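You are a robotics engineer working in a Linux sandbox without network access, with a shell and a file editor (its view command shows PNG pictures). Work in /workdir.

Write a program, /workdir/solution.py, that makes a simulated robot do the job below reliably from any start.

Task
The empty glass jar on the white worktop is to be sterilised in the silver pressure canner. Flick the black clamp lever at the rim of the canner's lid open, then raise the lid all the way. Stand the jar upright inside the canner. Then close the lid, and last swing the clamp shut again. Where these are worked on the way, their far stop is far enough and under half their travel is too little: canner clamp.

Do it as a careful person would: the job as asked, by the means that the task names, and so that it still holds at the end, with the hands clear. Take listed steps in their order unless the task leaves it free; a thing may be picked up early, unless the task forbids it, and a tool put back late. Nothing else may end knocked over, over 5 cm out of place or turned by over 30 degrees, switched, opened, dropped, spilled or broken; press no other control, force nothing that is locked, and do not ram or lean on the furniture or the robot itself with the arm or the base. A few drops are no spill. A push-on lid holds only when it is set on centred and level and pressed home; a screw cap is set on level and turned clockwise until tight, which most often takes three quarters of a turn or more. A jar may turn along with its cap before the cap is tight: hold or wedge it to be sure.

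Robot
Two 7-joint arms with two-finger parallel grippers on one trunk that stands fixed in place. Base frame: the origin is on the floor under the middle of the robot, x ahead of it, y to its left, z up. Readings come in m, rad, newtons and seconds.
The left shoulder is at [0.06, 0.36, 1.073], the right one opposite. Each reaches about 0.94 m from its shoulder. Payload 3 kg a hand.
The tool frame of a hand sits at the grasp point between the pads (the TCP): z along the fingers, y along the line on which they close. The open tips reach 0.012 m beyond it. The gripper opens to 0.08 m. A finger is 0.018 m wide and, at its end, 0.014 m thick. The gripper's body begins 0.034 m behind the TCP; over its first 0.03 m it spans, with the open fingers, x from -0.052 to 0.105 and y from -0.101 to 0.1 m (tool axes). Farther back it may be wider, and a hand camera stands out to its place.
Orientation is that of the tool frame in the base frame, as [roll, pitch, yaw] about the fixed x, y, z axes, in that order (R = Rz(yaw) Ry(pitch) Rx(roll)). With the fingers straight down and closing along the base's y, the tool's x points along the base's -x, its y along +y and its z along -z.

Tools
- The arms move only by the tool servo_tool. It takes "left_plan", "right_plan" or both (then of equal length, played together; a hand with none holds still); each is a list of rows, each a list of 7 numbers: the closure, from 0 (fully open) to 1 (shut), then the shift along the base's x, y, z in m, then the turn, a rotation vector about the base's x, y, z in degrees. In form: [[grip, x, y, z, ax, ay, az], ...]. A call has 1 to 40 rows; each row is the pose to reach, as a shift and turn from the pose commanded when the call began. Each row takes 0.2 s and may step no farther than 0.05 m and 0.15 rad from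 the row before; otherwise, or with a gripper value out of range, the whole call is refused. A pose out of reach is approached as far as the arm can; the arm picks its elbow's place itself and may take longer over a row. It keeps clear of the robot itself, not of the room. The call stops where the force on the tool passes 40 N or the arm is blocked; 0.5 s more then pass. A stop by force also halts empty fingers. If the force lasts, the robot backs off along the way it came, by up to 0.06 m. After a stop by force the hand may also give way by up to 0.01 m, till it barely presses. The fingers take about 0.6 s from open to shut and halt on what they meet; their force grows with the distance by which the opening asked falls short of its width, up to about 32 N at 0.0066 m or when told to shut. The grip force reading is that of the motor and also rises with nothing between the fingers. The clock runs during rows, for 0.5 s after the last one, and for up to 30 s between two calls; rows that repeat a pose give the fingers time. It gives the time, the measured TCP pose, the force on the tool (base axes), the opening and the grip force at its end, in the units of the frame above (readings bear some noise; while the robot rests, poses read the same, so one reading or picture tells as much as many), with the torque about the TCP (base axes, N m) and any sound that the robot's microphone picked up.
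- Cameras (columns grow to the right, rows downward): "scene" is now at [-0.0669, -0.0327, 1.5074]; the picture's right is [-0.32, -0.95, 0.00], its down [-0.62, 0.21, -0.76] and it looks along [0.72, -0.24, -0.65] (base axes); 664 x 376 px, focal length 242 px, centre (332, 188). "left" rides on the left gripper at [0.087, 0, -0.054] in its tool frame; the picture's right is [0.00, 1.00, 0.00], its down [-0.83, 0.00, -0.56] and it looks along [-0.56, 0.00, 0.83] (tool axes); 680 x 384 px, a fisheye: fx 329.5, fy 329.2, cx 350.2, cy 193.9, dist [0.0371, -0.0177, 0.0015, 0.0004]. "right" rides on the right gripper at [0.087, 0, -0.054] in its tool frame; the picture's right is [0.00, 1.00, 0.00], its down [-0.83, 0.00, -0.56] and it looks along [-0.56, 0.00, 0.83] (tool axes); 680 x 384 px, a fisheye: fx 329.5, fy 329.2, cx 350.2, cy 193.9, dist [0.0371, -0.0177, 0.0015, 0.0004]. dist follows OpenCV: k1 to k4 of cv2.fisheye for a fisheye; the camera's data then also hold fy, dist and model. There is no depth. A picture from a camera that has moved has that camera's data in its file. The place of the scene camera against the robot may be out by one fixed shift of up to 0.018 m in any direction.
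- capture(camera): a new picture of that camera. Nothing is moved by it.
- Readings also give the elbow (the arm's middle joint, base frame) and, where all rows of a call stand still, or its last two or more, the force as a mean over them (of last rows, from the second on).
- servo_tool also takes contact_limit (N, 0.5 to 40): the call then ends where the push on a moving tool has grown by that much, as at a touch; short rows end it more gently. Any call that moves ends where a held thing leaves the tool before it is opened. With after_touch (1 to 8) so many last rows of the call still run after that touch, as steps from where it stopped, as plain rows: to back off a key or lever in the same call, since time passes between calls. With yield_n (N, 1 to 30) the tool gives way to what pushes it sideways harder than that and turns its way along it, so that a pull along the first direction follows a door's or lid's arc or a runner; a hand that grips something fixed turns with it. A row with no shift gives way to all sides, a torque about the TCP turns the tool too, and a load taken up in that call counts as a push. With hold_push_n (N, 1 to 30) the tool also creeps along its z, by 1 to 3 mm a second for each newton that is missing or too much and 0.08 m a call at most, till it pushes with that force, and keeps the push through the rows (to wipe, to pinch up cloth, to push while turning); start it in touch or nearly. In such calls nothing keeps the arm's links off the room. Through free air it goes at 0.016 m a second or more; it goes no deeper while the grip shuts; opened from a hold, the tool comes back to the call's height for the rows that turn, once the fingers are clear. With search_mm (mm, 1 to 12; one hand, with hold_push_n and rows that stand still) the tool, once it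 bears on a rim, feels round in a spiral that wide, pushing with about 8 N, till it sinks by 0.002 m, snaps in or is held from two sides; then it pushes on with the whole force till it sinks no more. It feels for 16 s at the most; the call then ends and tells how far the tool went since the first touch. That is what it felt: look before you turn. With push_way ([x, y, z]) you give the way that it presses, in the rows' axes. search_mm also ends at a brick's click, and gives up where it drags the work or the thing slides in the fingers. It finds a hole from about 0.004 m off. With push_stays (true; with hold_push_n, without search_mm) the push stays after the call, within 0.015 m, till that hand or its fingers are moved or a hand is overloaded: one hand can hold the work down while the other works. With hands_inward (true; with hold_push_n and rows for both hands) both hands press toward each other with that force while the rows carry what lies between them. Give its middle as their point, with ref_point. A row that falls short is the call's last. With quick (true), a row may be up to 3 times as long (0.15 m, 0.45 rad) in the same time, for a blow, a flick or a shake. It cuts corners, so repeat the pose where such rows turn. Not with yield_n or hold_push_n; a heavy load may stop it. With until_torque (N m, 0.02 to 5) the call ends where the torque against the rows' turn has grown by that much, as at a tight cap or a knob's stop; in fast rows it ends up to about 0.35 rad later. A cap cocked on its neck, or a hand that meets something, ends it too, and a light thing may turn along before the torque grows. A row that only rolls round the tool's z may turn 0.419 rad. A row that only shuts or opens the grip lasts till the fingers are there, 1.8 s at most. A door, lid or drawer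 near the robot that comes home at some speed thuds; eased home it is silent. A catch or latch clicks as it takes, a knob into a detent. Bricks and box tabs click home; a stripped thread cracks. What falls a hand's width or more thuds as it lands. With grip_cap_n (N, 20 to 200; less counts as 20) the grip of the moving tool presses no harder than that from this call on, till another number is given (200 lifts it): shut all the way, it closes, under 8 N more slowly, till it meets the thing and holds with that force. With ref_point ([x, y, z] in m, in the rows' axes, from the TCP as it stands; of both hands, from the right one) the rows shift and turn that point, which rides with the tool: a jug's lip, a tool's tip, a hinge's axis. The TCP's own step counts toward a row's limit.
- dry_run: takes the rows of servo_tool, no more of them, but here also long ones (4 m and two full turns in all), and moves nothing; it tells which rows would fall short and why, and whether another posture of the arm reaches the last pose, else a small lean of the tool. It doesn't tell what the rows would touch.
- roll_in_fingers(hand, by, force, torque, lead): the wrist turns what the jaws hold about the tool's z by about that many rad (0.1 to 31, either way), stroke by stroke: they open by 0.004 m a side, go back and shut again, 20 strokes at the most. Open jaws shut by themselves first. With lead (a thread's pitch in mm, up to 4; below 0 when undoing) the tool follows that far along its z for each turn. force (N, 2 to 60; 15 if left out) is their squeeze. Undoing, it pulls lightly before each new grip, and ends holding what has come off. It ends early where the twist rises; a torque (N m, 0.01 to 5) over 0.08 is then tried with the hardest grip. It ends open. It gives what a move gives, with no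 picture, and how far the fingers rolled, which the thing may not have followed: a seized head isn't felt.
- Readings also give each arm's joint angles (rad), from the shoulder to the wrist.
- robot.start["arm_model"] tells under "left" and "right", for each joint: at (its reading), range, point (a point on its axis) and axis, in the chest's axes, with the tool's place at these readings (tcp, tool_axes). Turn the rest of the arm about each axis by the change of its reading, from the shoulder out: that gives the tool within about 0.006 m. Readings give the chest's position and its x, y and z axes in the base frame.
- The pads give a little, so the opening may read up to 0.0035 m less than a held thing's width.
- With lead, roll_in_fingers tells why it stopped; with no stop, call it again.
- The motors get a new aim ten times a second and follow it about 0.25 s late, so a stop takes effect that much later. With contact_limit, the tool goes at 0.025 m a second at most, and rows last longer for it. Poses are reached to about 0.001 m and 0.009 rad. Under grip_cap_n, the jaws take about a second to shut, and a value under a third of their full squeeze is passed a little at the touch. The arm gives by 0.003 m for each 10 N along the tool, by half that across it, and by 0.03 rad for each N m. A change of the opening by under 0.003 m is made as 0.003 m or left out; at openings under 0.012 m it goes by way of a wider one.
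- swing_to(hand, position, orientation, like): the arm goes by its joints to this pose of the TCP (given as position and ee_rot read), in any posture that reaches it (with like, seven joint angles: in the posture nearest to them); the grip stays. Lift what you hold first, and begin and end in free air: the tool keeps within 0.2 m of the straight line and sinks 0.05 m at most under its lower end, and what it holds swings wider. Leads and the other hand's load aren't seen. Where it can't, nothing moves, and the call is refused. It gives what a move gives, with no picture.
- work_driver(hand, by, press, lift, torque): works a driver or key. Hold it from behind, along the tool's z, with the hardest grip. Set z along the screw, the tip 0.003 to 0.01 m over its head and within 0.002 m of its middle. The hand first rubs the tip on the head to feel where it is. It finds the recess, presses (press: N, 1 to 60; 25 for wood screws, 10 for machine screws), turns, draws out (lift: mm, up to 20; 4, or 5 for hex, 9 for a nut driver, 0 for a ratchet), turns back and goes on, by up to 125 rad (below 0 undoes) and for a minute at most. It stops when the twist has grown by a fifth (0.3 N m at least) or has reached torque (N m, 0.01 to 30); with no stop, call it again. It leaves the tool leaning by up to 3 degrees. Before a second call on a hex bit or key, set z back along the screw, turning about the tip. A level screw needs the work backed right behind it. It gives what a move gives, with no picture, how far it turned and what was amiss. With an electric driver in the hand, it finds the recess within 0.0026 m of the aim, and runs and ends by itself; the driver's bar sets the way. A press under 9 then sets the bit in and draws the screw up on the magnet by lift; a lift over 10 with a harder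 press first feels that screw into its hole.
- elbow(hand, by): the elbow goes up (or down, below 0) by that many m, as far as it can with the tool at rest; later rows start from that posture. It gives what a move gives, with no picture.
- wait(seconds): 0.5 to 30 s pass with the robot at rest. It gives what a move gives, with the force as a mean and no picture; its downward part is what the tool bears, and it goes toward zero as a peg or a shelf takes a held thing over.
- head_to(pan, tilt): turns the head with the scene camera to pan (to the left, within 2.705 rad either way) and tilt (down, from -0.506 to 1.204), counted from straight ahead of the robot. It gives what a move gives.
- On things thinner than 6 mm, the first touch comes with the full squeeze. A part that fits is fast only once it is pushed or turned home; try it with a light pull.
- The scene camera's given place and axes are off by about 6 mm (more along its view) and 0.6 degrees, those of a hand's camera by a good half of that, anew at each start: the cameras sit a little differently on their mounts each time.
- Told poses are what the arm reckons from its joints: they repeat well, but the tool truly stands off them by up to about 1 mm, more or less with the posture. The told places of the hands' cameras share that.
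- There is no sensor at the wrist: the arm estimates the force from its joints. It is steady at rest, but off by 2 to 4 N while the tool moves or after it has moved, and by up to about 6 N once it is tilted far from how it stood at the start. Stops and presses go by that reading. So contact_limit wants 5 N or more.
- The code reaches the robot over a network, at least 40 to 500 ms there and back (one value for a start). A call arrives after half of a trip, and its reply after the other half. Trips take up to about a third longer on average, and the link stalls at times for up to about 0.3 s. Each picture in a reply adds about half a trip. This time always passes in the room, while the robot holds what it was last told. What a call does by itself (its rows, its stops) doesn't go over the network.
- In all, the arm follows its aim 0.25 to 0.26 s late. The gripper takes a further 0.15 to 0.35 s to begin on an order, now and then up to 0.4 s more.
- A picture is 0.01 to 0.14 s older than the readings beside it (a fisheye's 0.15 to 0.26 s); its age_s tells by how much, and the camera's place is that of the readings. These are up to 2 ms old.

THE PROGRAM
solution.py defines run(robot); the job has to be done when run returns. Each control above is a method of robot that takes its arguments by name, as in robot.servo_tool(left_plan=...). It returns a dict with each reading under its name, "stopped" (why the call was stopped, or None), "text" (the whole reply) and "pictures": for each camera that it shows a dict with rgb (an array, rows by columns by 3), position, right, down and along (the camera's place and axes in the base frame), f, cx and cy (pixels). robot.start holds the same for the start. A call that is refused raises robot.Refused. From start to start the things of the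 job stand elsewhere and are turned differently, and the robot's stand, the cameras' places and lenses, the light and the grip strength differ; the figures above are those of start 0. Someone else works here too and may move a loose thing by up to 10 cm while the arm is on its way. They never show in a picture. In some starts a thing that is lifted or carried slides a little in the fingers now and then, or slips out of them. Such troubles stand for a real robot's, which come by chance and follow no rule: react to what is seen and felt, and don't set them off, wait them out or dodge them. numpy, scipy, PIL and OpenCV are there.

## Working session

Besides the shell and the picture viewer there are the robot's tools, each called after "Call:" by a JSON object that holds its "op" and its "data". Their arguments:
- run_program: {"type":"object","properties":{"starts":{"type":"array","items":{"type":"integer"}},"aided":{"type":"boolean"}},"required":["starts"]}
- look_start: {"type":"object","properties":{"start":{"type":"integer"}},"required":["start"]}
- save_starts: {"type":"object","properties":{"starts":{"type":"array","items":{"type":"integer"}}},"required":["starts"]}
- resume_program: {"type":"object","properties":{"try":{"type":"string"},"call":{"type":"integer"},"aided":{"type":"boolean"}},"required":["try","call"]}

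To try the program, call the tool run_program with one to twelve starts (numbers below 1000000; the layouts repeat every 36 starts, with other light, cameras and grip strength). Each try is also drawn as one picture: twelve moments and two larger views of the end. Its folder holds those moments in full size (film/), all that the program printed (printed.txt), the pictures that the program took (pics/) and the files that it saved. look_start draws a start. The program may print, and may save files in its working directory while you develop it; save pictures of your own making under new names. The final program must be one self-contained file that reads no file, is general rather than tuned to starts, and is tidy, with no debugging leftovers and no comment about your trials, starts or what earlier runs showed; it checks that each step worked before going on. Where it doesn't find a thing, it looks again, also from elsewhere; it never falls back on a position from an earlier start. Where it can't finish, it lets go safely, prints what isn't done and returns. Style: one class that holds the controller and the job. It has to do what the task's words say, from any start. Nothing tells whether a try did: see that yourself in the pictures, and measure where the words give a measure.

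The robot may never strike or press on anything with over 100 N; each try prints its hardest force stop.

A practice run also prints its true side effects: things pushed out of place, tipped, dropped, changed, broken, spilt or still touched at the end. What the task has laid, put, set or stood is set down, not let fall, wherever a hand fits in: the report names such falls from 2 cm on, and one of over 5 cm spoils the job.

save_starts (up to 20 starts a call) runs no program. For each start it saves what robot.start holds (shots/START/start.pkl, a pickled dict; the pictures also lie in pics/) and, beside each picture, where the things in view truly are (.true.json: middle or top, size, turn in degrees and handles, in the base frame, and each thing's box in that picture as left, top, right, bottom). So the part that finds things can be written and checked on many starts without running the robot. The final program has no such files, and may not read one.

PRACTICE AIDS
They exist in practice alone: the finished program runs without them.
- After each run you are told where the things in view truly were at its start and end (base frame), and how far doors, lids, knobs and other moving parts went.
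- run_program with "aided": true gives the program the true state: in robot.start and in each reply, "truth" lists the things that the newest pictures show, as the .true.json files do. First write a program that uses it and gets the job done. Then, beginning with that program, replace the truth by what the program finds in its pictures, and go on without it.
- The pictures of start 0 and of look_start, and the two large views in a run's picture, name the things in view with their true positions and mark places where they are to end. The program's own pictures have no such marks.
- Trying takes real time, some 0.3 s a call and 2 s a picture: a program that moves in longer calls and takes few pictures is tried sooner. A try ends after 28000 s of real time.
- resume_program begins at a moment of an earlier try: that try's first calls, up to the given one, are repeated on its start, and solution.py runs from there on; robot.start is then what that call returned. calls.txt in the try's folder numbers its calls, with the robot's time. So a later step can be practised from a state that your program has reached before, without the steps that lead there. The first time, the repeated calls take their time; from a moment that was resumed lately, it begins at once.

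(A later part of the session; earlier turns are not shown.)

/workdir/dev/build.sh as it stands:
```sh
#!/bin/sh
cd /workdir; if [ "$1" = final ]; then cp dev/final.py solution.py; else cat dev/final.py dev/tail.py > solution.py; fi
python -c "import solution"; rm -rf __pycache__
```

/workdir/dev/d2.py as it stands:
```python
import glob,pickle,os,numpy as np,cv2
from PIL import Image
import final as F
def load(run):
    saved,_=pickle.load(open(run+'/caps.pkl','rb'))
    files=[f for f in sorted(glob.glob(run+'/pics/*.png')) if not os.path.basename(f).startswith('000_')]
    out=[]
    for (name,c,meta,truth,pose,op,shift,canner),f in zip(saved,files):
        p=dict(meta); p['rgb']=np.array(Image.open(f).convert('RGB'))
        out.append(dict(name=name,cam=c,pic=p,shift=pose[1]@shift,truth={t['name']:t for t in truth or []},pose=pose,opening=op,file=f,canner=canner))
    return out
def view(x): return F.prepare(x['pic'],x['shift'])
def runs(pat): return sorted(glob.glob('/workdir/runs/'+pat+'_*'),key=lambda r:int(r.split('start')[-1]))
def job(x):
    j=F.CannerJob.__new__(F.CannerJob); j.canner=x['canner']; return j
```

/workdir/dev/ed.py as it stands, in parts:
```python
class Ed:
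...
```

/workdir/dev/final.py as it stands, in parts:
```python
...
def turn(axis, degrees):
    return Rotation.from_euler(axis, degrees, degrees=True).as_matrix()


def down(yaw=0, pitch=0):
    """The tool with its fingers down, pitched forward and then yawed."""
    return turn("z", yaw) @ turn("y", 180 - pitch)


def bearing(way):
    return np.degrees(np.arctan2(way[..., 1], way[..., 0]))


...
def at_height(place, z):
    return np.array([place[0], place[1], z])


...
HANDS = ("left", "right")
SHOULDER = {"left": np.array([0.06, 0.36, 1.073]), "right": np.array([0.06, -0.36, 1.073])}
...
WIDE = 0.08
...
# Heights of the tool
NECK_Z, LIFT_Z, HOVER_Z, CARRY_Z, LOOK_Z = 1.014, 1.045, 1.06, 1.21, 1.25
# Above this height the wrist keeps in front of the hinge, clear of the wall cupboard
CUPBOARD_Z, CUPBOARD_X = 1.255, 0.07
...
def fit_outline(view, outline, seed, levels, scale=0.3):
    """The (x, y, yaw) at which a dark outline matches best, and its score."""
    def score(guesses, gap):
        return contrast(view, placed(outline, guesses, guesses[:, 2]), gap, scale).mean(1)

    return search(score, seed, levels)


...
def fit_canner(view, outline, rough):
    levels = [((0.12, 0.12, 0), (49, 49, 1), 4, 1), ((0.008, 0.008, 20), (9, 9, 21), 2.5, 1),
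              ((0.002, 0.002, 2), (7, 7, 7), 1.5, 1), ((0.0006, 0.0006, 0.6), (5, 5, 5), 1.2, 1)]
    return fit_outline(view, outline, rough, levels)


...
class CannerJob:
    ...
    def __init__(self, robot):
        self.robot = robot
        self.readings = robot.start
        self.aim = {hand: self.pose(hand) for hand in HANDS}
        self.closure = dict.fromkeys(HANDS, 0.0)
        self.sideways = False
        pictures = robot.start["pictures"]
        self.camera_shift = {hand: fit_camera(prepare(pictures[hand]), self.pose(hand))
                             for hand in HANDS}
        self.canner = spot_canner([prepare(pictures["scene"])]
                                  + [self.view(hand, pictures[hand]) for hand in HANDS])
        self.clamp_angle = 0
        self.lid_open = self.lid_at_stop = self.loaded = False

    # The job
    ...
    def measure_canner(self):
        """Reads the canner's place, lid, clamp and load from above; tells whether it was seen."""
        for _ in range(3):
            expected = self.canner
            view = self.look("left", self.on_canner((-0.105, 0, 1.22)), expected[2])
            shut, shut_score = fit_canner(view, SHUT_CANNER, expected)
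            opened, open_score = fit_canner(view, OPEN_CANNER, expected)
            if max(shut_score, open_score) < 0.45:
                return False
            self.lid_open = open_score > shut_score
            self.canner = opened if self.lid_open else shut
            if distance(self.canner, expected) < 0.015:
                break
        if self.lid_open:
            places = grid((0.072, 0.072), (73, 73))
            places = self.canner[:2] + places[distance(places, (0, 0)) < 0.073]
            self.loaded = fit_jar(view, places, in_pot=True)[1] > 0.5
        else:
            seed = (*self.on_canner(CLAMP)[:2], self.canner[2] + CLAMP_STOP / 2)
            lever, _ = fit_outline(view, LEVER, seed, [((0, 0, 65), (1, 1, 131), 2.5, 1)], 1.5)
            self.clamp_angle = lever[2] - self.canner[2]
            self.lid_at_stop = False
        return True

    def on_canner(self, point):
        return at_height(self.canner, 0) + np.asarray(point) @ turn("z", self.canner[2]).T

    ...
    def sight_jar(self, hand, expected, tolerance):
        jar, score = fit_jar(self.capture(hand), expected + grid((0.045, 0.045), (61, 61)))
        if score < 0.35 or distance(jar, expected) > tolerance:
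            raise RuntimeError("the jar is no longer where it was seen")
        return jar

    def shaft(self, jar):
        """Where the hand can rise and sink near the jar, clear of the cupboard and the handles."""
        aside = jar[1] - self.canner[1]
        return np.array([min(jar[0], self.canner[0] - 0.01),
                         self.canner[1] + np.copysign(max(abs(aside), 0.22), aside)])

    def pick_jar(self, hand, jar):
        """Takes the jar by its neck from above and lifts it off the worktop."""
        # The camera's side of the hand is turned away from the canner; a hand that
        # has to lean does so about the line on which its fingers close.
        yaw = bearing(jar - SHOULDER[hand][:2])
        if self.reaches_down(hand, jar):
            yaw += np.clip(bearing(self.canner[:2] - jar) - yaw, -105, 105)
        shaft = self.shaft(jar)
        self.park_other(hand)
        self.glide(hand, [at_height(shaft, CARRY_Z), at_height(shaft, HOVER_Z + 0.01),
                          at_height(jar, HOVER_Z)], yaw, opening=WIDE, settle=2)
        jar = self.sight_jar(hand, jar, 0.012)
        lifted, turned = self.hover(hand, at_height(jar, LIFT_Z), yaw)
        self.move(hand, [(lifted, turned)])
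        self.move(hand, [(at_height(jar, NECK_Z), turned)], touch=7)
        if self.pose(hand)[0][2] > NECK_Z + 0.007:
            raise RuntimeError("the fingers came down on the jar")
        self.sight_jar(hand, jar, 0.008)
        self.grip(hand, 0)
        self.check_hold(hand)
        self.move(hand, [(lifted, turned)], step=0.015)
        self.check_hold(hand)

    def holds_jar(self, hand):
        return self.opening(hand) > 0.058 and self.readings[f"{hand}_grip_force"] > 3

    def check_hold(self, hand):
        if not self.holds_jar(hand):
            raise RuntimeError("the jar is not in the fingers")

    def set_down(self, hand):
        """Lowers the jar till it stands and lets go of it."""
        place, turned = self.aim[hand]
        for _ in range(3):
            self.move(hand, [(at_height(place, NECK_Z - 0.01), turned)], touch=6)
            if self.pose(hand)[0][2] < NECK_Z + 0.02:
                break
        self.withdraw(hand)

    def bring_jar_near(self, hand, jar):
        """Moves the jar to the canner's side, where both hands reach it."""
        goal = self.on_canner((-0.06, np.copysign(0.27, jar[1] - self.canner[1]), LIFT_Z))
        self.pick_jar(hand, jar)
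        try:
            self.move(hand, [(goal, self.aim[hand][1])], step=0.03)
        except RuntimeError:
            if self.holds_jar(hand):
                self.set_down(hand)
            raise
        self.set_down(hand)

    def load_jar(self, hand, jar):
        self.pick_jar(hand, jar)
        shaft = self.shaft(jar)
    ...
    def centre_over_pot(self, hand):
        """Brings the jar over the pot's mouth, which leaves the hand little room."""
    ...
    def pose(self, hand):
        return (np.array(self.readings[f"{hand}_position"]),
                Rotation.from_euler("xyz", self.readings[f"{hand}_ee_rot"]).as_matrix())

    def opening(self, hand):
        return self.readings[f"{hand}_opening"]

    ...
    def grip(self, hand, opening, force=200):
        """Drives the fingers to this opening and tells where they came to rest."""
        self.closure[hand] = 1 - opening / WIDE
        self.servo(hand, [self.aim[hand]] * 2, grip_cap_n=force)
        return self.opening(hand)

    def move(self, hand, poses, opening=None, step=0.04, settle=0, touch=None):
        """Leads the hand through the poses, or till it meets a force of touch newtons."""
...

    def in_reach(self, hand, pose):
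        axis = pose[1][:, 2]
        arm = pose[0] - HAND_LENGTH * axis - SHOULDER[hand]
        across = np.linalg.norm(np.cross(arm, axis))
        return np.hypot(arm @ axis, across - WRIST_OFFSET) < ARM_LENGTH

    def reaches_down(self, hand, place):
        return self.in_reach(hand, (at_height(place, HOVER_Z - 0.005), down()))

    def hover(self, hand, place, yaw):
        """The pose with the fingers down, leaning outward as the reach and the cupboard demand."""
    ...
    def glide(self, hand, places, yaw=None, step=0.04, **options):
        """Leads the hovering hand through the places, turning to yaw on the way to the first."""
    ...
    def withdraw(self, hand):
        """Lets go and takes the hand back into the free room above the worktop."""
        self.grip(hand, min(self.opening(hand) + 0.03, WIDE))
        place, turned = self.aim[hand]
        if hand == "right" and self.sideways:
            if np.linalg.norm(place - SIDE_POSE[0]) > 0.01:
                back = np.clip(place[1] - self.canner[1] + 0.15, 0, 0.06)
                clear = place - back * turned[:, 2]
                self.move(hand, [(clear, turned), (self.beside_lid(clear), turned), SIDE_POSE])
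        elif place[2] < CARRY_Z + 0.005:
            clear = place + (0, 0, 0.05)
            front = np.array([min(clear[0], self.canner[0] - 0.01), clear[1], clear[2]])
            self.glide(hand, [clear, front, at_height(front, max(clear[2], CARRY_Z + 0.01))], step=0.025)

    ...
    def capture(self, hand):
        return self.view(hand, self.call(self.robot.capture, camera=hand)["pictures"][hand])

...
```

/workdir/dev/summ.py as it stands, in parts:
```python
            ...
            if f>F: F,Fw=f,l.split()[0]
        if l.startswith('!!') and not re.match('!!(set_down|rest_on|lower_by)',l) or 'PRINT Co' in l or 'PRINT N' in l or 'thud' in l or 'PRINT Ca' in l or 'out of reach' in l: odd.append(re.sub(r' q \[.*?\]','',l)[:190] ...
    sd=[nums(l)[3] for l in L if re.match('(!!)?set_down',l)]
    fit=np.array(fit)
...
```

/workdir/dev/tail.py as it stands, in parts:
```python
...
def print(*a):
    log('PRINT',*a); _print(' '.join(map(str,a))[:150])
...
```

Call:
{"op": "resume_program", "data": {"try": "013_start4", "call": 57, "aided": true}}

```text
start 4: the program ran to its end; ended at 166 s after 22 calls; force stops 0; side effects: cream jar is still touched; picture: runs/019_start4/film.png
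truly, at the start (base frame, m): canner clamp middle [0.372, 0.15, 1.094], turned to 0.0 degrees (shut 0.0, open 90.0); canner lid middle [0.499, 0.15, 1.08], turned to -0.0 degrees (shut 0.0, open 100.0); cream jar middle [0.563, -0.179, 0.959], turned -172.0 degrees; canner vent middle [0.494, 0.09, 1.1], turned to -0.0 degrees (shut 0.0, open 50.0); baking dresser left door middle [0.739, 0.104, 1.631], turned to 0.0 degrees (shut 0.0, open 105.0)
truly, at the end (base frame, m): canner clamp middle [0.366, 0.156, 1.094], turned to 90.0 degrees (shut 0.0, open 90.0); canner lid middle [0.648, 0.151, 1.197], turned to 100.0 degrees (shut 0.0, open 100.0); cream jar middle [0.494, 0.153, 1.149], turned -175.0 degrees; pressure canner top [0.497, 0.151, 0.905], turned -90.0 degrees; pressure canner middle [0.493, 0.151, 0.985], turned -90.0 degrees; cloves tin middle [0.806, 0.082, 1.391], turned -102.0 degrees; nutmeg tin middle [0.806, 0.012, 1.391], turned -98.0 degrees; allspice tin middle [0.809, -0.063, 1.391], turned -81.0 degrees; rolling pin middle [0.709, -0.1, 0.928], turned 92.0 degrees
truly, parts that move: canner clamp turns from 0 (shut) to 90 (open) degrees: 0 at the start, 0 to 90 on the way, 90 at the end; canner lid turns from 0 (shut) to 100 (open) degrees: -0 at the start, -0 to 100 on the way, 100 at the end; canner vent turns from 0 (shut) to 50 (open) degrees: -0 at the start, -0 to -0 on the way, -0 at the end; baking dresser left door turns from 0 (shut) to 105 (open) degrees: 0 at the start, 0 to 0 on the way, 0 at the end; baking right drawer slides from 0 (shut) to 345 (open) mm: 0 at the start, 0 to 0 on the way, 0 at the end; kitchen scale tare button slides from 0 (shut) to 2 (open) mm: -0 at the start, -0 to -0 on the way, -0 at the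 end
0.0657 [ 0.636  -0.1813  1.0151] ([0.636, -0.181, 0.959], 0, 'top-TCP 0.003')
0.0657 ([0.635, -0.182, 0.989], 0, 'top-TCP 0.003')
144.8 0.0657 ([0.483, -0.182, 0.989], 1, 'top-TCP 0.004')
146.2 0.0657 ([0.483, -0.181, 1.044], 1, 'top-TCP 0.003')
147.5 0.0657 ([0.483, -0.181, 1.094], 1, 'top-TCP 0.003')
149.1 0.0657 ([0.483, -0.182, 1.154], 1, 'top-TCP 0.003')
152.4 0.0657 ([0.493, 0.153, 1.153], 1, 'top-TCP 0.003')
155.7 0.0657 ([0.483, -0.181, 1.154], 1, 'top-TCP 0.004')
159.1 0.0657 ([0.494, 0.153, 1.153], 1, 'top-TCP 0.002')
162.4 0.0657 ([0.483, -0.182, 1.154], 1, 'top-TCP 0.004')
165.7 0.065 ([0.494, 0.153, 1.148], 1, 'top-TCP -0.002')
```

```bash
cd /workdir; cat > dev/probe.py <<'E'

class Probe(CannerJob):
    def __init__(s,robot):
        s.robot=robot; s.readings=robot.start; s.aim={h:s.pose(h) for h in HANDS}; s.closure=dict.fromkeys(HANDS,0.0); s.sideways=False
        s.canner=np.array([0.494,0.153,0.0]); s.camera_shift={h:np.zeros(3) for h in HANDS}
DEPTH=0.0
def run(robot):
    j=Probe(robot); h=min(HANDS,key=lambda h:j.pose(h)[0][2])
    def jar():
        d=robot.capture(camera=h); t=[t for t in d['truth'] if t['name']=='cream jar']
        return t and 'tilt %d top-TCP %.3f'%(t[0]['tilt'],t[0]['centre'][2]+0.059-j.pose(h)[0][2])
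    c=j.pose(h)[0]; R=j.aim[h][1]; dz=np.array([0,0,-DEPTH])
    if DEPTH: j.move(h,[(c+dz,R)],touch=7)
    print(j.grip(h,0),j.pose(h)[0],jar())
    j.move(h,[(at_height(c,LIFT_Z)+dz,R)],step=0.015); print(j.opening(h),jar())
    sh=j.shaft(c)
    try:
        j.glide(h,[at_height(sh,LIFT_Z)+dz,at_height(sh,CARRY_Z)+dz],step=0.03); print(j.readings['t'],j.opening(h),jar())
        for k in range(14):
            j.glide(h,[at_height(j.canner,CARRY_Z)+dz,at_height(sh,CARRY_Z)+dz],step=0.03); print(j.readings['t'],j.opening(h),jar())
    except RuntimeError as e: print(e,jar())
E
cat dev/final.py dev/probe.py > solution.py
```

```text
(no output)
```

Call:
{"op": "resume_program", "data": {"try": "013_start4", "call": 57, "aided": true}}

```text
start 4: the program ran to its end; ended at 200 s after 32 calls; force stops 0; side effects: cream jar tipped; cream jar was dropped, not set down; picture: runs/020_start4/film.png
truly, at the start (base frame, m): canner clamp middle [0.372, 0.15, 1.094], turned to 0.0 degrees (shut 0.0, open 90.0); canner lid middle [0.499, 0.15, 1.08], turned to -0.0 degrees (shut 0.0, open 100.0); cream jar middle [0.563, -0.179, 0.959], turned -172.0 degrees; canner vent middle [0.494, 0.09, 1.1], turned to -0.0 degrees (shut 0.0, open 50.0); baking dresser left door middle [0.739, 0.104, 1.631], turned to 0.0 degrees (shut 0.0, open 105.0)
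truly, at the end (base frame, m): canner clamp middle [0.366, 0.156, 1.094], turned to 90.0 degrees (shut 0.0, open 90.0); canner lid middle [0.648, 0.151, 1.197], turned to 100.0 degrees (shut 0.0, open 100.0); cream jar middle [0.394, -0.125, 0.937], turned -65.0 degrees; pressure canner middle [0.493, 0.151, 0.985], turned -90.0 degrees; rolling pin middle [0.709, -0.1, 0.928], turned 92.0 degrees; allspice tin middle [0.809, -0.063, 1.391], turned -81.0 degrees; kitchen scale middle [0.55, -0.33, 0.909], turned -90.0 degrees; nutmeg tin middle [0.806, 0.012, 1.391], turned -98.0 degrees; kitchen scale tare button middle [0.464, -0.385, 0.919], slid to -0.0 (shut 0.0, open 0.002); cloves tin middle [0.806, 0.082, 1.391], turned -102.0 degrees; sage tin middle [0.807, -0.289, 1.391], turned -97.0 degrees; ginger tin middle [0.808, 0.156, 1.391], turned -76.0 degrees
truly, parts that move: canner clamp turns from 0 (shut) to 90 (open) degrees: 0 at the start, 0 to 90 on the way, 90 at the end; canner lid turns from 0 (shut) to 100 (open) degrees: -0 at the start, -0 to 100 on the way, 100 at the end; canner vent turns from 0 (shut) to 50 (open) degrees: -0 at the start, -0 to -0 on the way, -0 at the end; baking dresser left door turns from 0 (shut) to 105 (open) degrees: 0 at the start, 0 to 0 on the way, 0 at the end; baking right drawer slides from 0 (shut) to 345 (open) mm: 0 at the start, 0 to 0 on the way, 0 at the end; kitchen scale tare button slides from 0 (shut) to 2 (open) mm: -0 at the start, -0 to -0 on the way, -0 at the end
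0.0657 [ 0.636  -0.1813  1.0151] tilt 0 top-TCP 0.003
0.0657 tilt 0 top-TCP 0.003
146.0 0.0657 tilt 1 top-TCP 0.003
152.4 0.0657 tilt 1 top-TCP 0.003
158.8 0.0657 tilt 1 top-TCP 0.003
165.3 0.0657 tilt 1 top-TCP 0.003
171.7 0.0657 tilt 1 top-TCP 0.003
178.1 0.0657 tilt 1 top-TCP 0.003
184.5 0.0652 tilt 1 top-TCP 0.001
190.9 0.0652 tilt 1 top-TCP 0.001
197.4 0.0648 tilt 1 top-TCP -0.009
stopped in row 4 (right hand): the held thing left the tool; the commanded pose is now the measured one tilt 91 top-TCP -0.214
```

```bash
cd /workdir; sed -i 's/^DEPTH=0.0/DEPTH=0.024/' dev/probe.py; cat dev/final.py dev/probe.py > solution.py
```

```text
(no output)
```

Call:
{"op": "resume_program", "data": {"try": "013_start4", "call": 57, "aided": true}}

```text
start 4: the program ran to its end; ended at 240 s after 49 calls; force stops 0; side effects: cream jar is still touched; picture: runs/021_start4/film.png
truly, at the start (base frame, m): canner clamp middle [0.372, 0.15, 1.094], turned to 0.0 degrees (shut 0.0, open 90.0); canner lid middle [0.499, 0.15, 1.08], turned to -0.0 degrees (shut 0.0, open 100.0); cream jar middle [0.563, -0.179, 0.959], turned -172.0 degrees; canner vent middle [0.494, 0.09, 1.1], turned to -0.0 degrees (shut 0.0, open 50.0); baking dresser left door middle [0.739, 0.104, 1.631], turned to 0.0 degrees (shut 0.0, open 105.0)
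truly, at the end (base frame, m): canner clamp middle [0.366, 0.156, 1.094], turned to 90.0 degrees (shut 0.0, open 90.0); canner lid middle [0.648, 0.151, 1.197], turned to 100.0 degrees (shut 0.0, open 100.0); cream jar middle [0.485, -0.184, 1.152], turned -175.0 degrees; kitchen scale middle [0.55, -0.33, 0.909], turned -90.0 degrees; kitchen scale tare button middle [0.464, -0.385, 0.919], slid to -0.0 (shut 0.0, open 0.002); rolling pin middle [0.709, -0.1, 0.928], turned 92.0 degrees; paprika tin middle [0.807, -0.138, 1.391], turned -76.0 degrees; mustard tin middle [0.808, -0.212, 1.391], turned -88.0 degrees; pressure canner middle [0.493, 0.151, 0.985], turned -90.0 degrees; allspice tin middle [0.809, -0.063, 1.391], turned -81.0 degrees; thyme tin middle [0.806, -0.365, 1.391], turned -90.0 degrees; nutmeg tin middle [0.806, 0.012, 1.391], turned -98.0 degrees; baking right drawer middle [0.598, -0.179, 0.772], slid to 0.0 (shut 0.0, open 0.345)
truly, parts that move: canner clamp turns from 0 (shut) to 90 (open) degrees: 0 at the start, 0 to 90 on the way, 90 at the end; canner lid turns from 0 (shut) to 100 (open) degrees: -0 at the start, -0 to 100 on the way, 100 at the end; canner vent turns from 0 (shut) to 50 (open) degrees: -0 at the start, -0 to -0 on the way, -0 at the end; baking dresser left door turns from 0 (shut) to 105 (open) degrees: 0 at the start, 0 to 0 on the way, 0 at the end; baking right drawer slides from 0 (shut) to 345 (open) mm: 0 at the start, 0 to 0 on the way, 0 at the end; kitchen scale tare button slides from 0 (shut) to 2 (open) mm: -0 at the start, -0 to -0 on the way, -0 at the end
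0.0745 [ 0.6355 -0.1812  0.9898] tilt 0 top-TCP 0.028
0.0745 tilt 0 top-TCP 0.027
147.6 0.0745 tilt 1 top-TCP 0.028
154.1 0.0745 tilt 1 top-TCP 0.028
161.2 0.0739 tilt 1 top-TCP 0.024
168.4 0.0737 tilt 1 top-TCP 0.025
174.9 0.0737 tilt 1 top-TCP 0.025
181.3 0.0737 tilt 1 top-TCP 0.025
187.8 0.0737 tilt 1 top-TCP 0.025
194.2 0.0737 tilt 1 top-TCP 0.025
200.6 0.0737 tilt 1 top-TCP 0.025
207.0 0.0737 tilt 1 top-TCP 0.025
213.5 0.0737 tilt 1 top-TCP 0.025
219.9 0.0737 tilt 1 top-TCP 0.025
226.3 0.0737 tilt 1 top-TCP 0.025
232.7 0.0737 tilt 1 top-TCP 0.025
239.3 0.0737 tilt 1 top-TCP 0.025
```

```bash
cd /workdir; cat > dev/probe.py <<'E'

class Probe(CannerJob):
    def __init__(s,robot):
        s.robot=robot; s.readings=robot.start; s.aim={h:s.pose(h) for h in HANDS}; s.closure=dict.fromkeys(HANDS,0.0); s.sideways=False
        s.canner=np.array([0.497,0.151,0.0])
def run(robot):
    j=Probe(robot)
    h='left'
    j.glide(h,[at_height(j.canner,1.21)],0)
    T=[(90,dx,dy) for dx in (-0.006,-0.012,-0.018) for dy in (-0.008,-0.005,0.005,0.008)]+[(y,-0.01,0) for y in (120,45,0,-45,-90,-135,-160)]
    for yaw,dx,dy in T:
        c=j.canner[:2]+(down(yaw)@[dx,dy,0])[:2]
        j.glide(h,[at_height(c,1.1),at_height(c,1.045)],yaw,opening=0.08)
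        j.move(h,[(at_height(c,0.98),j.aim[h][1])],touch=6)
        print(yaw,dx,dy,'z',j.pose(h)[0][2],j.readings[h+'_contact_force'])
        j.glide(h,[at_height(c,1.07)])
E
cat dev/final.py dev/probe.py > solution.py
```

```text
(no output)
```

Call:
{"op": "resume_program", "data": {"try": "013_start4", "call": 48, "aided": true}}

```text
start 4: the program ran to its end; ended at 230 s after 58 calls; force stops 0; side effects: none; picture: runs/022_start4/film.png
truly, at the start (base frame, m): canner clamp middle [0.372, 0.15, 1.094], turned to 0.0 degrees (shut 0.0, open 90.0); canner lid middle [0.499, 0.15, 1.08], turned to -0.0 degrees (shut 0.0, open 100.0); cream jar middle [0.563, -0.179, 0.959], turned -172.0 degrees; canner vent middle [0.494, 0.09, 1.1], turned to -0.0 degrees (shut 0.0, open 50.0); baking dresser left door middle [0.739, 0.104, 1.631], turned to 0.0 degrees (shut 0.0, open 105.0)
truly, at the end (base frame, m): canner clamp middle [0.367, 0.157, 1.094], turned to 90.0 degrees (shut 0.0, open 90.0); canner lid middle [0.649, 0.151, 1.197], turned to 100.0 degrees (shut 0.0, open 100.0); cream jar middle [0.637, -0.181, 0.959], turned -173.0 degrees; pressure canner top [0.498, 0.152, 0.905], turned -90.0 degrees; pressure canner middle [0.494, 0.152, 0.985], turned -90.0 degrees; rolling pin middle [0.709, -0.1, 0.928], turned 92.0 degrees; baking left drawer middle [0.598, 0.379, 0.772], slid to 0.0 (shut 0.0, open 0.345); kitchen scale tare button middle [0.464, -0.385, 0.919], slid to -0.0 (shut 0.0, open 0.002)
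truly, parts that move: canner clamp turns from 0 (shut) to 90 (open) degrees: 0 at the start, 0 to 90 on the way, 90 at the end; canner lid turns from 0 (shut) to 100 (open) degrees: -0 at the start, -0 to 100 on the way, 100 at the end; canner vent turns from 0 (shut) to 50 (open) degrees: -0 at the start, -0 to -0 on the way, -0 at the end; baking dresser left door turns from 0 (shut) to 105 (open) degrees: 0 at the start, 0 to 0 on the way, 0 at the end; kitchen scale tare button slides from 0 (shut) to 2 (open) mm: -0 at the start, -0 to -0 on the way, -0 at the end; baking left drawer slides from 0 (shut) to 345 (open) mm: 0 at the start, 0 to 0 on the way, 0 at the end; baking right drawer slides from 0 (shut) to 345 (open) mm: 0 at the start, 0 to 0 on the way, 0 at the end
90 -0.006 -0.008 z 1.0279 [-1.5, -0.6, 0.8]
90 -0.006 -0.005 z 0.9799 [-1.9, 0.7, 2.3]
90 -0.006 0.005 z 0.9801 [-1.1, -0.3, 1.3]
90 -0.006 0.008 z 1.0279 [2.4, -0.7, 0.9]
90 -0.012 -0.008 z 1.0264 [-0.5, 0.9, 0.4]
90 -0.012 -0.005 z 0.9953 [-0.4, -0.8, -0.6]
90 -0.012 0.005 z 0.98 [0.3, -0.4, 1.0]
90 -0.012 0.008 z 1.0262 [2.3, 0.5, -0.6]
90 -0.018 -0.008 z 1.026 [-1.2, -0.5, 1.9]
90 -0.018 -0.005 z 1.026 [-0.9, 1.5, -1.4]
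90 -0.018 0.005 z 1.026 [1.9, -0.6, 0.8]
90 -0.018 0.008 z 1.0301 [1.0, 0.5, 0.9]
120 -0.01 0 z 0.9803 [-1.0, 1.1, -0.2]
45 -0.01 0 z 0.9805 [0.4, 0.5, 1.6]
0 -0.01 0 z 0.9803 [-0.6, 0.7, 1.0]
-45 -0.01 0 z 0.9798 [-1.3, -0.5, 1.0]
-90 -0.01 0 z 0.9802 [0.9, -0.7, 1.1]
-135 -0.01 0 z 0.98 [1.0, 0.3, 1.5]
-160 -0.01 0 z 0.9801 [-0.9, 1.8, 0.9]
```

```bash
cd /workdir; cat > dev/probe.py <<'E'

class Probe(CannerJob):
    def __init__(s,robot):
        s.robot=robot; s.readings=robot.start; s.aim={h:s.pose(h) for h in HANDS}; s.closure=dict.fromkeys(HANDS,0.0); s.sideways=False
        s.canner=np.array([0.494,0.153,0.0]); s.camera_shift={h:np.zeros(3) for h in HANDS}
def run(robot):
    j=Probe(robot); h=min(HANDS,key=lambda h:j.pose(h)[0][2])
    def jar():
        d=robot.capture(camera=h); t=[t for t in d['truth'] if t['name']=='cream jar'][0]
        return np.array(t['centre']),t['tilt']
    R=j.aim[h][1]
    for dx,dy in [(0,0.003),(0,-0.005),(0.005,0.004),(-0.005,-0.004),(0,0.006)]:
        c0,_=jar(); c=c0+R@[dx,dy,0]
        j.move(h,[(at_height(c,1.045),R)])
        j.move(h,[(at_height(c,1.014),R)],touch=7); z1=j.pose(h)[0][2]
        j.move(h,[(at_height(c,0.99),R)],touch=7); z2=j.pose(h)[0][2]; c1,t1=jar()
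        w=j.grip(h,0); c2,t2=jar()
        j.move(h,[(at_height(c,1.02),R)],step=0.015); c3,t3=jar()
        j.move(h,[(at_height(c,0.98),R)],touch=6); z3=j.pose(h)[0][2]
        j.grip(h,0.08); j.move(h,[(at_height(c,1.05),R)],step=0.025); c4,t4=jar()
        f=lambda a:np.round((a-c)@R*1000)[:2].tolist()
        print(dx,dy,z1,z2,'down',f(c1),t1,'grip',w,f(c2),t2,'lift',f(c3),t3,'set',z3,f(c4),t4)
E
cat dev/final.py dev/probe.py > solution.py
```

```text
(no output)
```

Call:
{"op": "resume_program", "data": {"try": "013_start4", "call": 57, "aided": true}}

```text
start 4: the program ran to its end; ended at 207 s after 65 calls; force stops 0; side effects: none; picture: runs/023_start4/film.png
truly, at the start (base frame, m): canner clamp middle [0.372, 0.15, 1.094], turned to 0.0 degrees (shut 0.0, open 90.0); canner lid middle [0.499, 0.15, 1.08], turned to -0.0 degrees (shut 0.0, open 100.0); cream jar middle [0.563, -0.179, 0.959], turned -172.0 degrees; canner vent middle [0.494, 0.09, 1.1], turned to -0.0 degrees (shut 0.0, open 50.0); baking dresser left door middle [0.739, 0.104, 1.631], turned to 0.0 degrees (shut 0.0, open 105.0)
truly, at the end (base frame, m): canner clamp middle [0.366, 0.156, 1.094], turned to 90.0 degrees (shut 0.0, open 90.0); canner lid middle [0.648, 0.151, 1.197], turned to 100.0 degrees (shut 0.0, open 100.0); cream jar middle [0.633, -0.185, 0.959], turned -175.0 degrees; rolling pin middle [0.709, -0.1, 0.928], turned 92.0 degrees; kitchen scale middle [0.55, -0.33, 0.909], turned -90.0 degrees; baking right drawer middle [0.598, -0.179, 0.772], slid to 0.0 (shut 0.0, open 0.345); kitchen scale tare button middle [0.464, -0.385, 0.919], slid to -0.0 (shut 0.0, open 0.002); corn lid middle [0.93, -0.265, 1.046], turned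 90.0 degrees; popcorn lid middle [0.93, -0.1, 1.016], turned 90.0 degrees; corn canister middle [0.93, -0.265, 0.965], turned -90.0 degrees; popcorn canister middle [0.93, -0.1, 0.95], turned -90.0 degrees; pressure canner middle [0.493, 0.151, 0.985], turned -90.0 degrees; mustard tin middle [0.808, -0.212, 1.391], turned -88.0 degrees; paprika tin middle [0.807, -0.138, 1.391], turned -76.0 degrees; coffee lid middle [0.93, 0.065, 1.036], turned 90.0 degrees; sage tin middle [0.807, -0.289, 1.391], turned -97.0 degrees
truly, parts that move: canner clamp turns from 0 (shut) to 90 (open) degrees: 0 at the start, 0 to 90 on the way, 90 at the end; canner lid turns from 0 (shut) to 100 (open) degrees: -0 at the start, -0 to 100 on the way, 100 at the end; canner vent turns from 0 (shut) to 50 (open) degrees: -0 at the start, -0 to -0 on the way, -0 at the end; baking dresser left door turns from 0 (shut) to 105 (open) degrees: 0 at the start, 0 to 0 on the way, 0 at the end; baking right drawer slides from 0 (shut) to 345 (open) mm: 0 at the start, 0 to 0 on the way, 0 at the end; kitchen scale tare button slides from 0 (shut) to 2 (open) mm: -0 at the start, -0 to -0 on the way, -0 at the end
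0 0.003 1.0144 0.99 down [1.0, -2.0] 0 grip 0.0743 [-0.0, 0.0] 0 lift [-0.0, 0.0] 0 set 0.9902 [1.0, 1.0] 0
0 -0.005 1.0137 1.0077 down [-0.0, 3.0] 0 grip 0.0714 [-0.0, 1.0] 0 lift [1.0, -0.0] 0 set 1.0078 [1.0, 0.0] 0
0.005 0.004 1.0136 0.9897 down [-5.0, -2.0] 0 grip 0.0739 [-5.0, 0.0] 0 lift [-5.0, 0.0] 0 set 0.9901 [-5.0, 1.0] 0
-0.005 -0.004 1.0134 0.99 down [5.0, 2.0] 0 grip 0.0739 [6.0, -0.0] 0 lift [5.0, 1.0] 0 set 0.9902 [6.0, -1.0] 0
0 0.006 1.0141 0.9902 down [-1.0, -2.0] 0 grip 0.0739 [-1.0, 1.0] 0 lift [-0.0, 2.0] 0 set 0.99 [-0.0, 0.0] 0
```

```bash
cd /workdir/dev; cat > t_gap.py <<'E'
from d2 import *
from multiprocessing import Pool
def fit(v,o,rough,g1,g2):
    levels = [((0.12, 0.12, 0), (49, 49, 1), 4, 1), ((0.008, 0.008, 20), (9, 9, 21), 2.5, 1),
              ((0.002, 0.002, 2), (7, 7, 7), g1, 1), ((0.0006, 0.0006, 0.6), (5, 5, 5), g2, 1)]
    return F.fit_outline(v,o,rough,levels)
def one(r):
    out=[];neg=[]
    for x in load(r):
        v=None
        if x['name'].startswith('measure'):
            l=x['truth'].get('canner lid')
            if not l: continue
            v=view(x); yaw=np.degrees(np.arctan2(-l['axis'][0],l['axis'][1])); t=np.r_[(np.array(l['pivot'])-F.turn('z',yaw)@F.HINGE)[:2],yaw]
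            o=F.OPEN_CANNER if l['now']>50 else F.SHUT_CANNER; row=[l['now']>50]
            for g in ((1.5,1.2),(2,1.6),(2,2)):
                c,s=fit(v,o,x['canner'],*g); row+=[s,*((c-t)*[1000,1000,1])]
            out.append(row)
        elif x['name'].startswith('find_jar'):
            v=view(x); p=x['pose'][0]
            neg.append([max(fit(v,o,(p[0]+0.1,p[1]-0.05,0),*g)[1] for o in (F.SHUT_CANNER,F.OPEN_CANNER)) for g in ((1.5,1.2),(2,1.6),(2,2))])
    return out,neg
if __name__=='__main__':
    with Pool(2) as p: res=p.map(one,runs('011')+runs('012')+runs('013'))
    R=np.array(sum([a for a,b in res],[]),float); N=np.array(sum([b for a,b in res],[]))
    for st in (0,1):
        S=R[R[:,0]==st]
        for k in range(3):
            a=S[:,1+4*k:5+4*k]; print(st,k,'min %.2f'%a[:,0].min(),'mean',a[:,1:].mean(0).round(2),'sd',a[:,1:].std(0).round(2),'max',abs(a[:,1:]).max(0).round(1))
    print('neg',N.max(0).round(2),np.median(N,0).round(2))
E
time python t_gap.py
```

```text
0 0 min 0.45 mean [ 0.4  -0.14 -0.05] sd [1.15 0.95 0.3 ] max [3.  3.1 0.8]
0 1 min 0.51 mean [ 0.21 -0.14 -0.11] sd [1.22 0.95 0.38] max [3.4 2.8 1. ]
0 2 min 0.53 mean [-0.06 -0.1  -0.14] sd [1.3  0.92 0.44] max [4.  2.5 1.1]
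1 0 min 0.67 mean [ 0.29 -0.05 -0.02] sd [1.59 1.44 0.38] max [3.6 3.9 0.7]
1 1 min 0.72 mean [ 0.24 -0.11 -0.01] sd [1.49 1.41 0.39] max [3.4 3.6 1. ]
1 2 min 0.75 mean [ 0.23 -0.23  0.08] sd [1.47 1.45 0.41] max [3.7 3.9 1. ]
neg [0.16 0.18 0.21] [0.12 0.14 0.15]
real	1m43.165s
user	2m41.526s
sys	0m20.150s
```

```bash
cd /workdir/dev; cp final.py final_neck.py; cat > e6.py <<'E'
from ed import Ed
rep=Ed()
rep('''              ((0.002, 0.002, 2), (7, 7, 7), 1.5, 1), ((0.0006, 0.0006, 0.6), (5, 5, 5), 1.2, 1)]''',
    '''              ((0.002, 0.002, 2), (7, 7, 7), 2, 1), ((0.0006, 0.0006, 0.6), (5, 5, 5), 1.6, 1)]''')
rep("if max(shut_score, open_score) < 0.45:","if max(shut_score, open_score) < 0.36:")
rep('''NECK_Z, LIFT_Z, HOVER_Z, CARRY_Z, LOOK_Z = 1.014, 1.045, 1.06, 1.21, 1.25
''','''BODY_Z, NECK_Z, CLEAR_Z, HOVER_Z, CARRY_Z, LOOK_Z = 0.99, 1.014, 1.045, 1.06, 1.21, 1.25
''')
rep('''        self.clamp_angle = 0
        self.lid_open''','''        self.clamp_angle = 0
        self.grasp_z = BODY_Z
        self.lid_open''')
rep('''        """Takes the jar by its neck from above and lifts it off the worktop."""
        # The camera's side of the hand is turned away from the canner; a hand that
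        # has to lean does so about the line on which its fingers close.
        yaw = bearing(jar - SHOULDER[hand][:2])
        if self.reaches_down(hand, jar):
            yaw += np.clip(bearing(self.canner[:2] - jar) - yaw, -105, 105)
''','''        """Takes the jar from above and lifts it off the worktop; tells where the hand then is."""
        # The camera's side of the hand is turned away from the canner; a hand that
        # has to lean does so about the line on which its fingers close.
        upright = self.reaches_down(hand, jar)
        yaw = bearing(jar - SHOULDER[hand][:2])
        if upright:
            yaw += np.clip(bearing(self.canner[:2] - jar) - yaw, -95, 95)
''')
rep('''        lifted, turned = self.hover(hand, at_height(jar, LIFT_Z), yaw)
        self.move(hand, [(lifted, turned)])
        self.move(hand, [(at_height(jar, NECK_Z), turned)], touch=7)
        if self.pose(hand)[0][2] > NECK_Z + 0.007:
            raise RuntimeError("the fingers came down on the jar")
        self.sight_jar(hand, jar, 0.008)
        self.grip(hand, 0)
        self.check_hold(hand)
        self.move(hand, [(lifted, turned)], step=0.015)
        self.check_hold(hand)
''','''        above, turned = self.hover(hand, at_height(jar, CLEAR_Z), yaw)
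        self.move(hand, [(above, turned)])
        if self.feel_down(hand, NECK_Z) > NECK_Z + 0.007:
            raise RuntimeError("the fingers came down on the jar")
        self.sight_jar(hand, jar, 0.008)
        if upright:
            self.reach_round_body(hand)
        self.grip(hand, 0)
        self.check_hold(hand)
        self.grasp_z = self.aim[hand][0][2]
        lifted = at_height(jar, self.grasp_z + 0.03)
        self.move(hand, [(lifted, turned)], step=0.015)
        self.check_hold(hand)
        return lifted

    def reach_round_body(self, hand):
        """Moves the fingers from the jar's neck down to its body, a surer hold, if there is room."""
        neck = self.aim[hand]
        # The body barely fits between the fingers, so they first centre the jar by its neck.
        self.grip(hand, 0.07)
        self.grip(hand, WIDE)
        if self.feel_down(hand, BODY_Z) > BODY_Z + 0.007:
            self.move(hand, [neck])
''')
rep('''        """Lowers the jar till it stands and lets go of it."""
        place, turned = self.aim[hand]
        for _ in range(3):
            self.move(hand, [(at_height(place, NECK_Z - 0.01), turned)], touch=6)
            if self.pose(hand)[0][2] < NECK_Z + 0.02:
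                break
        self.withdraw(hand)
''','''        """Lowers the jar till it stands and lets go; a hand caught on the pot's rim tries beside it."""
        place, turned = self.aim[hand]
        for aside in (0, 0.005, -0.005):
            self.move(hand, [(place, turned), (place + aside * turned[:, 1], turned)])
            if self.feel_down(hand, self.grasp_z - 0.01) < self.grasp_z + 0.03:
                break
        self.withdraw(hand)
''')
rep('''        goal = self.on_canner((-0.06, np.copysign(0.27, jar[1] - self.canner[1]), LIFT_Z))
        self.pick_jar(hand, jar)
''','''        lifted = self.pick_jar(hand, jar)
        goal = self.on_canner((-0.06, np.copysign(0.27, jar[1] - self.canner[1]), lifted[2]))
''')
rep('''        self.pick_jar(hand, jar)
        shaft = self.shaft(jar)
        try:
            self.glide(hand, [at_height(shaft, LIFT_Z), at_height(shaft, CARRY_Z)], step=0.03)
            self.centre_over_pot(hand)
            self.glide(hand, [at_height(self.canner, HOVER_Z - 0.005)], step=0.03)
        except RuntimeError:
            if self.holds_jar(hand):
                self.glide(hand, [at_height(self.aim[hand][0], CARRY_Z), at_height(shaft, CARRY_Z),
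                                  at_height(shaft, LIFT_Z)], step=0.03)
''','''        lifted = self.pick_jar(hand, jar)
        way_up = [at_height(self.shaft(jar), z) for z in (lifted[2], CARRY_Z)]
        try:
            self.glide(hand, way_up, step=0.03)
            self.centre_over_pot(hand)
            # The camera's side of the hand needs the more room in the pot's mouth.
            spot = at_height(self.canner, CLEAR_Z) - 0.007 * self.aim[hand][1][:, 0]
            self.glide(hand, [at_height(spot, CARRY_Z), spot], step=0.03)
        except RuntimeError:
            if self.holds_jar(hand):
                self.glide(hand, [at_height(self.aim[hand][0], CARRY_Z), *way_up[::-1]], step=0.03)
''')
rep('''    def in_reach(self, hand, pose):''','''    def feel_down(self, hand, z):
        """Lowers the hand to this height, or till it is stopped twice; tells how low it came."""
        place, turned = self.aim[hand]
        for _ in range(2):
            self.move(hand, [(at_height(place, z), turned)], touch=6)
            if not self.readings["stopped"]:
                break
        return self.pose(hand)[0][2]

    def in_reach(self, hand, pose):''')
rep("clear = place + (0, 0, 0.05)","clear = at_height(place, max(place[2] + 0.05, HOVER_Z))")
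E
python e6.py; grep -n "LIFT_Z" final.py; sed -i "s/'(!!)?set_down'/'(!!)?feel_down<set_down'/; s/!!(set_down|/!!(feel_down<set_down|/" summ.py; ./build.sh; cat ed.py
```

```text
class Ed:
    def __init__(s,f='/workdir/dev/final.py'): s.f=f; s.s=open(f).read()
    def __call__(s,a,b):
        assert s.s.count(a)==1,(s.s.count(a),a)
        s.s=s.s.replace(a,b); open(s.f,'w').write(s.s)
```

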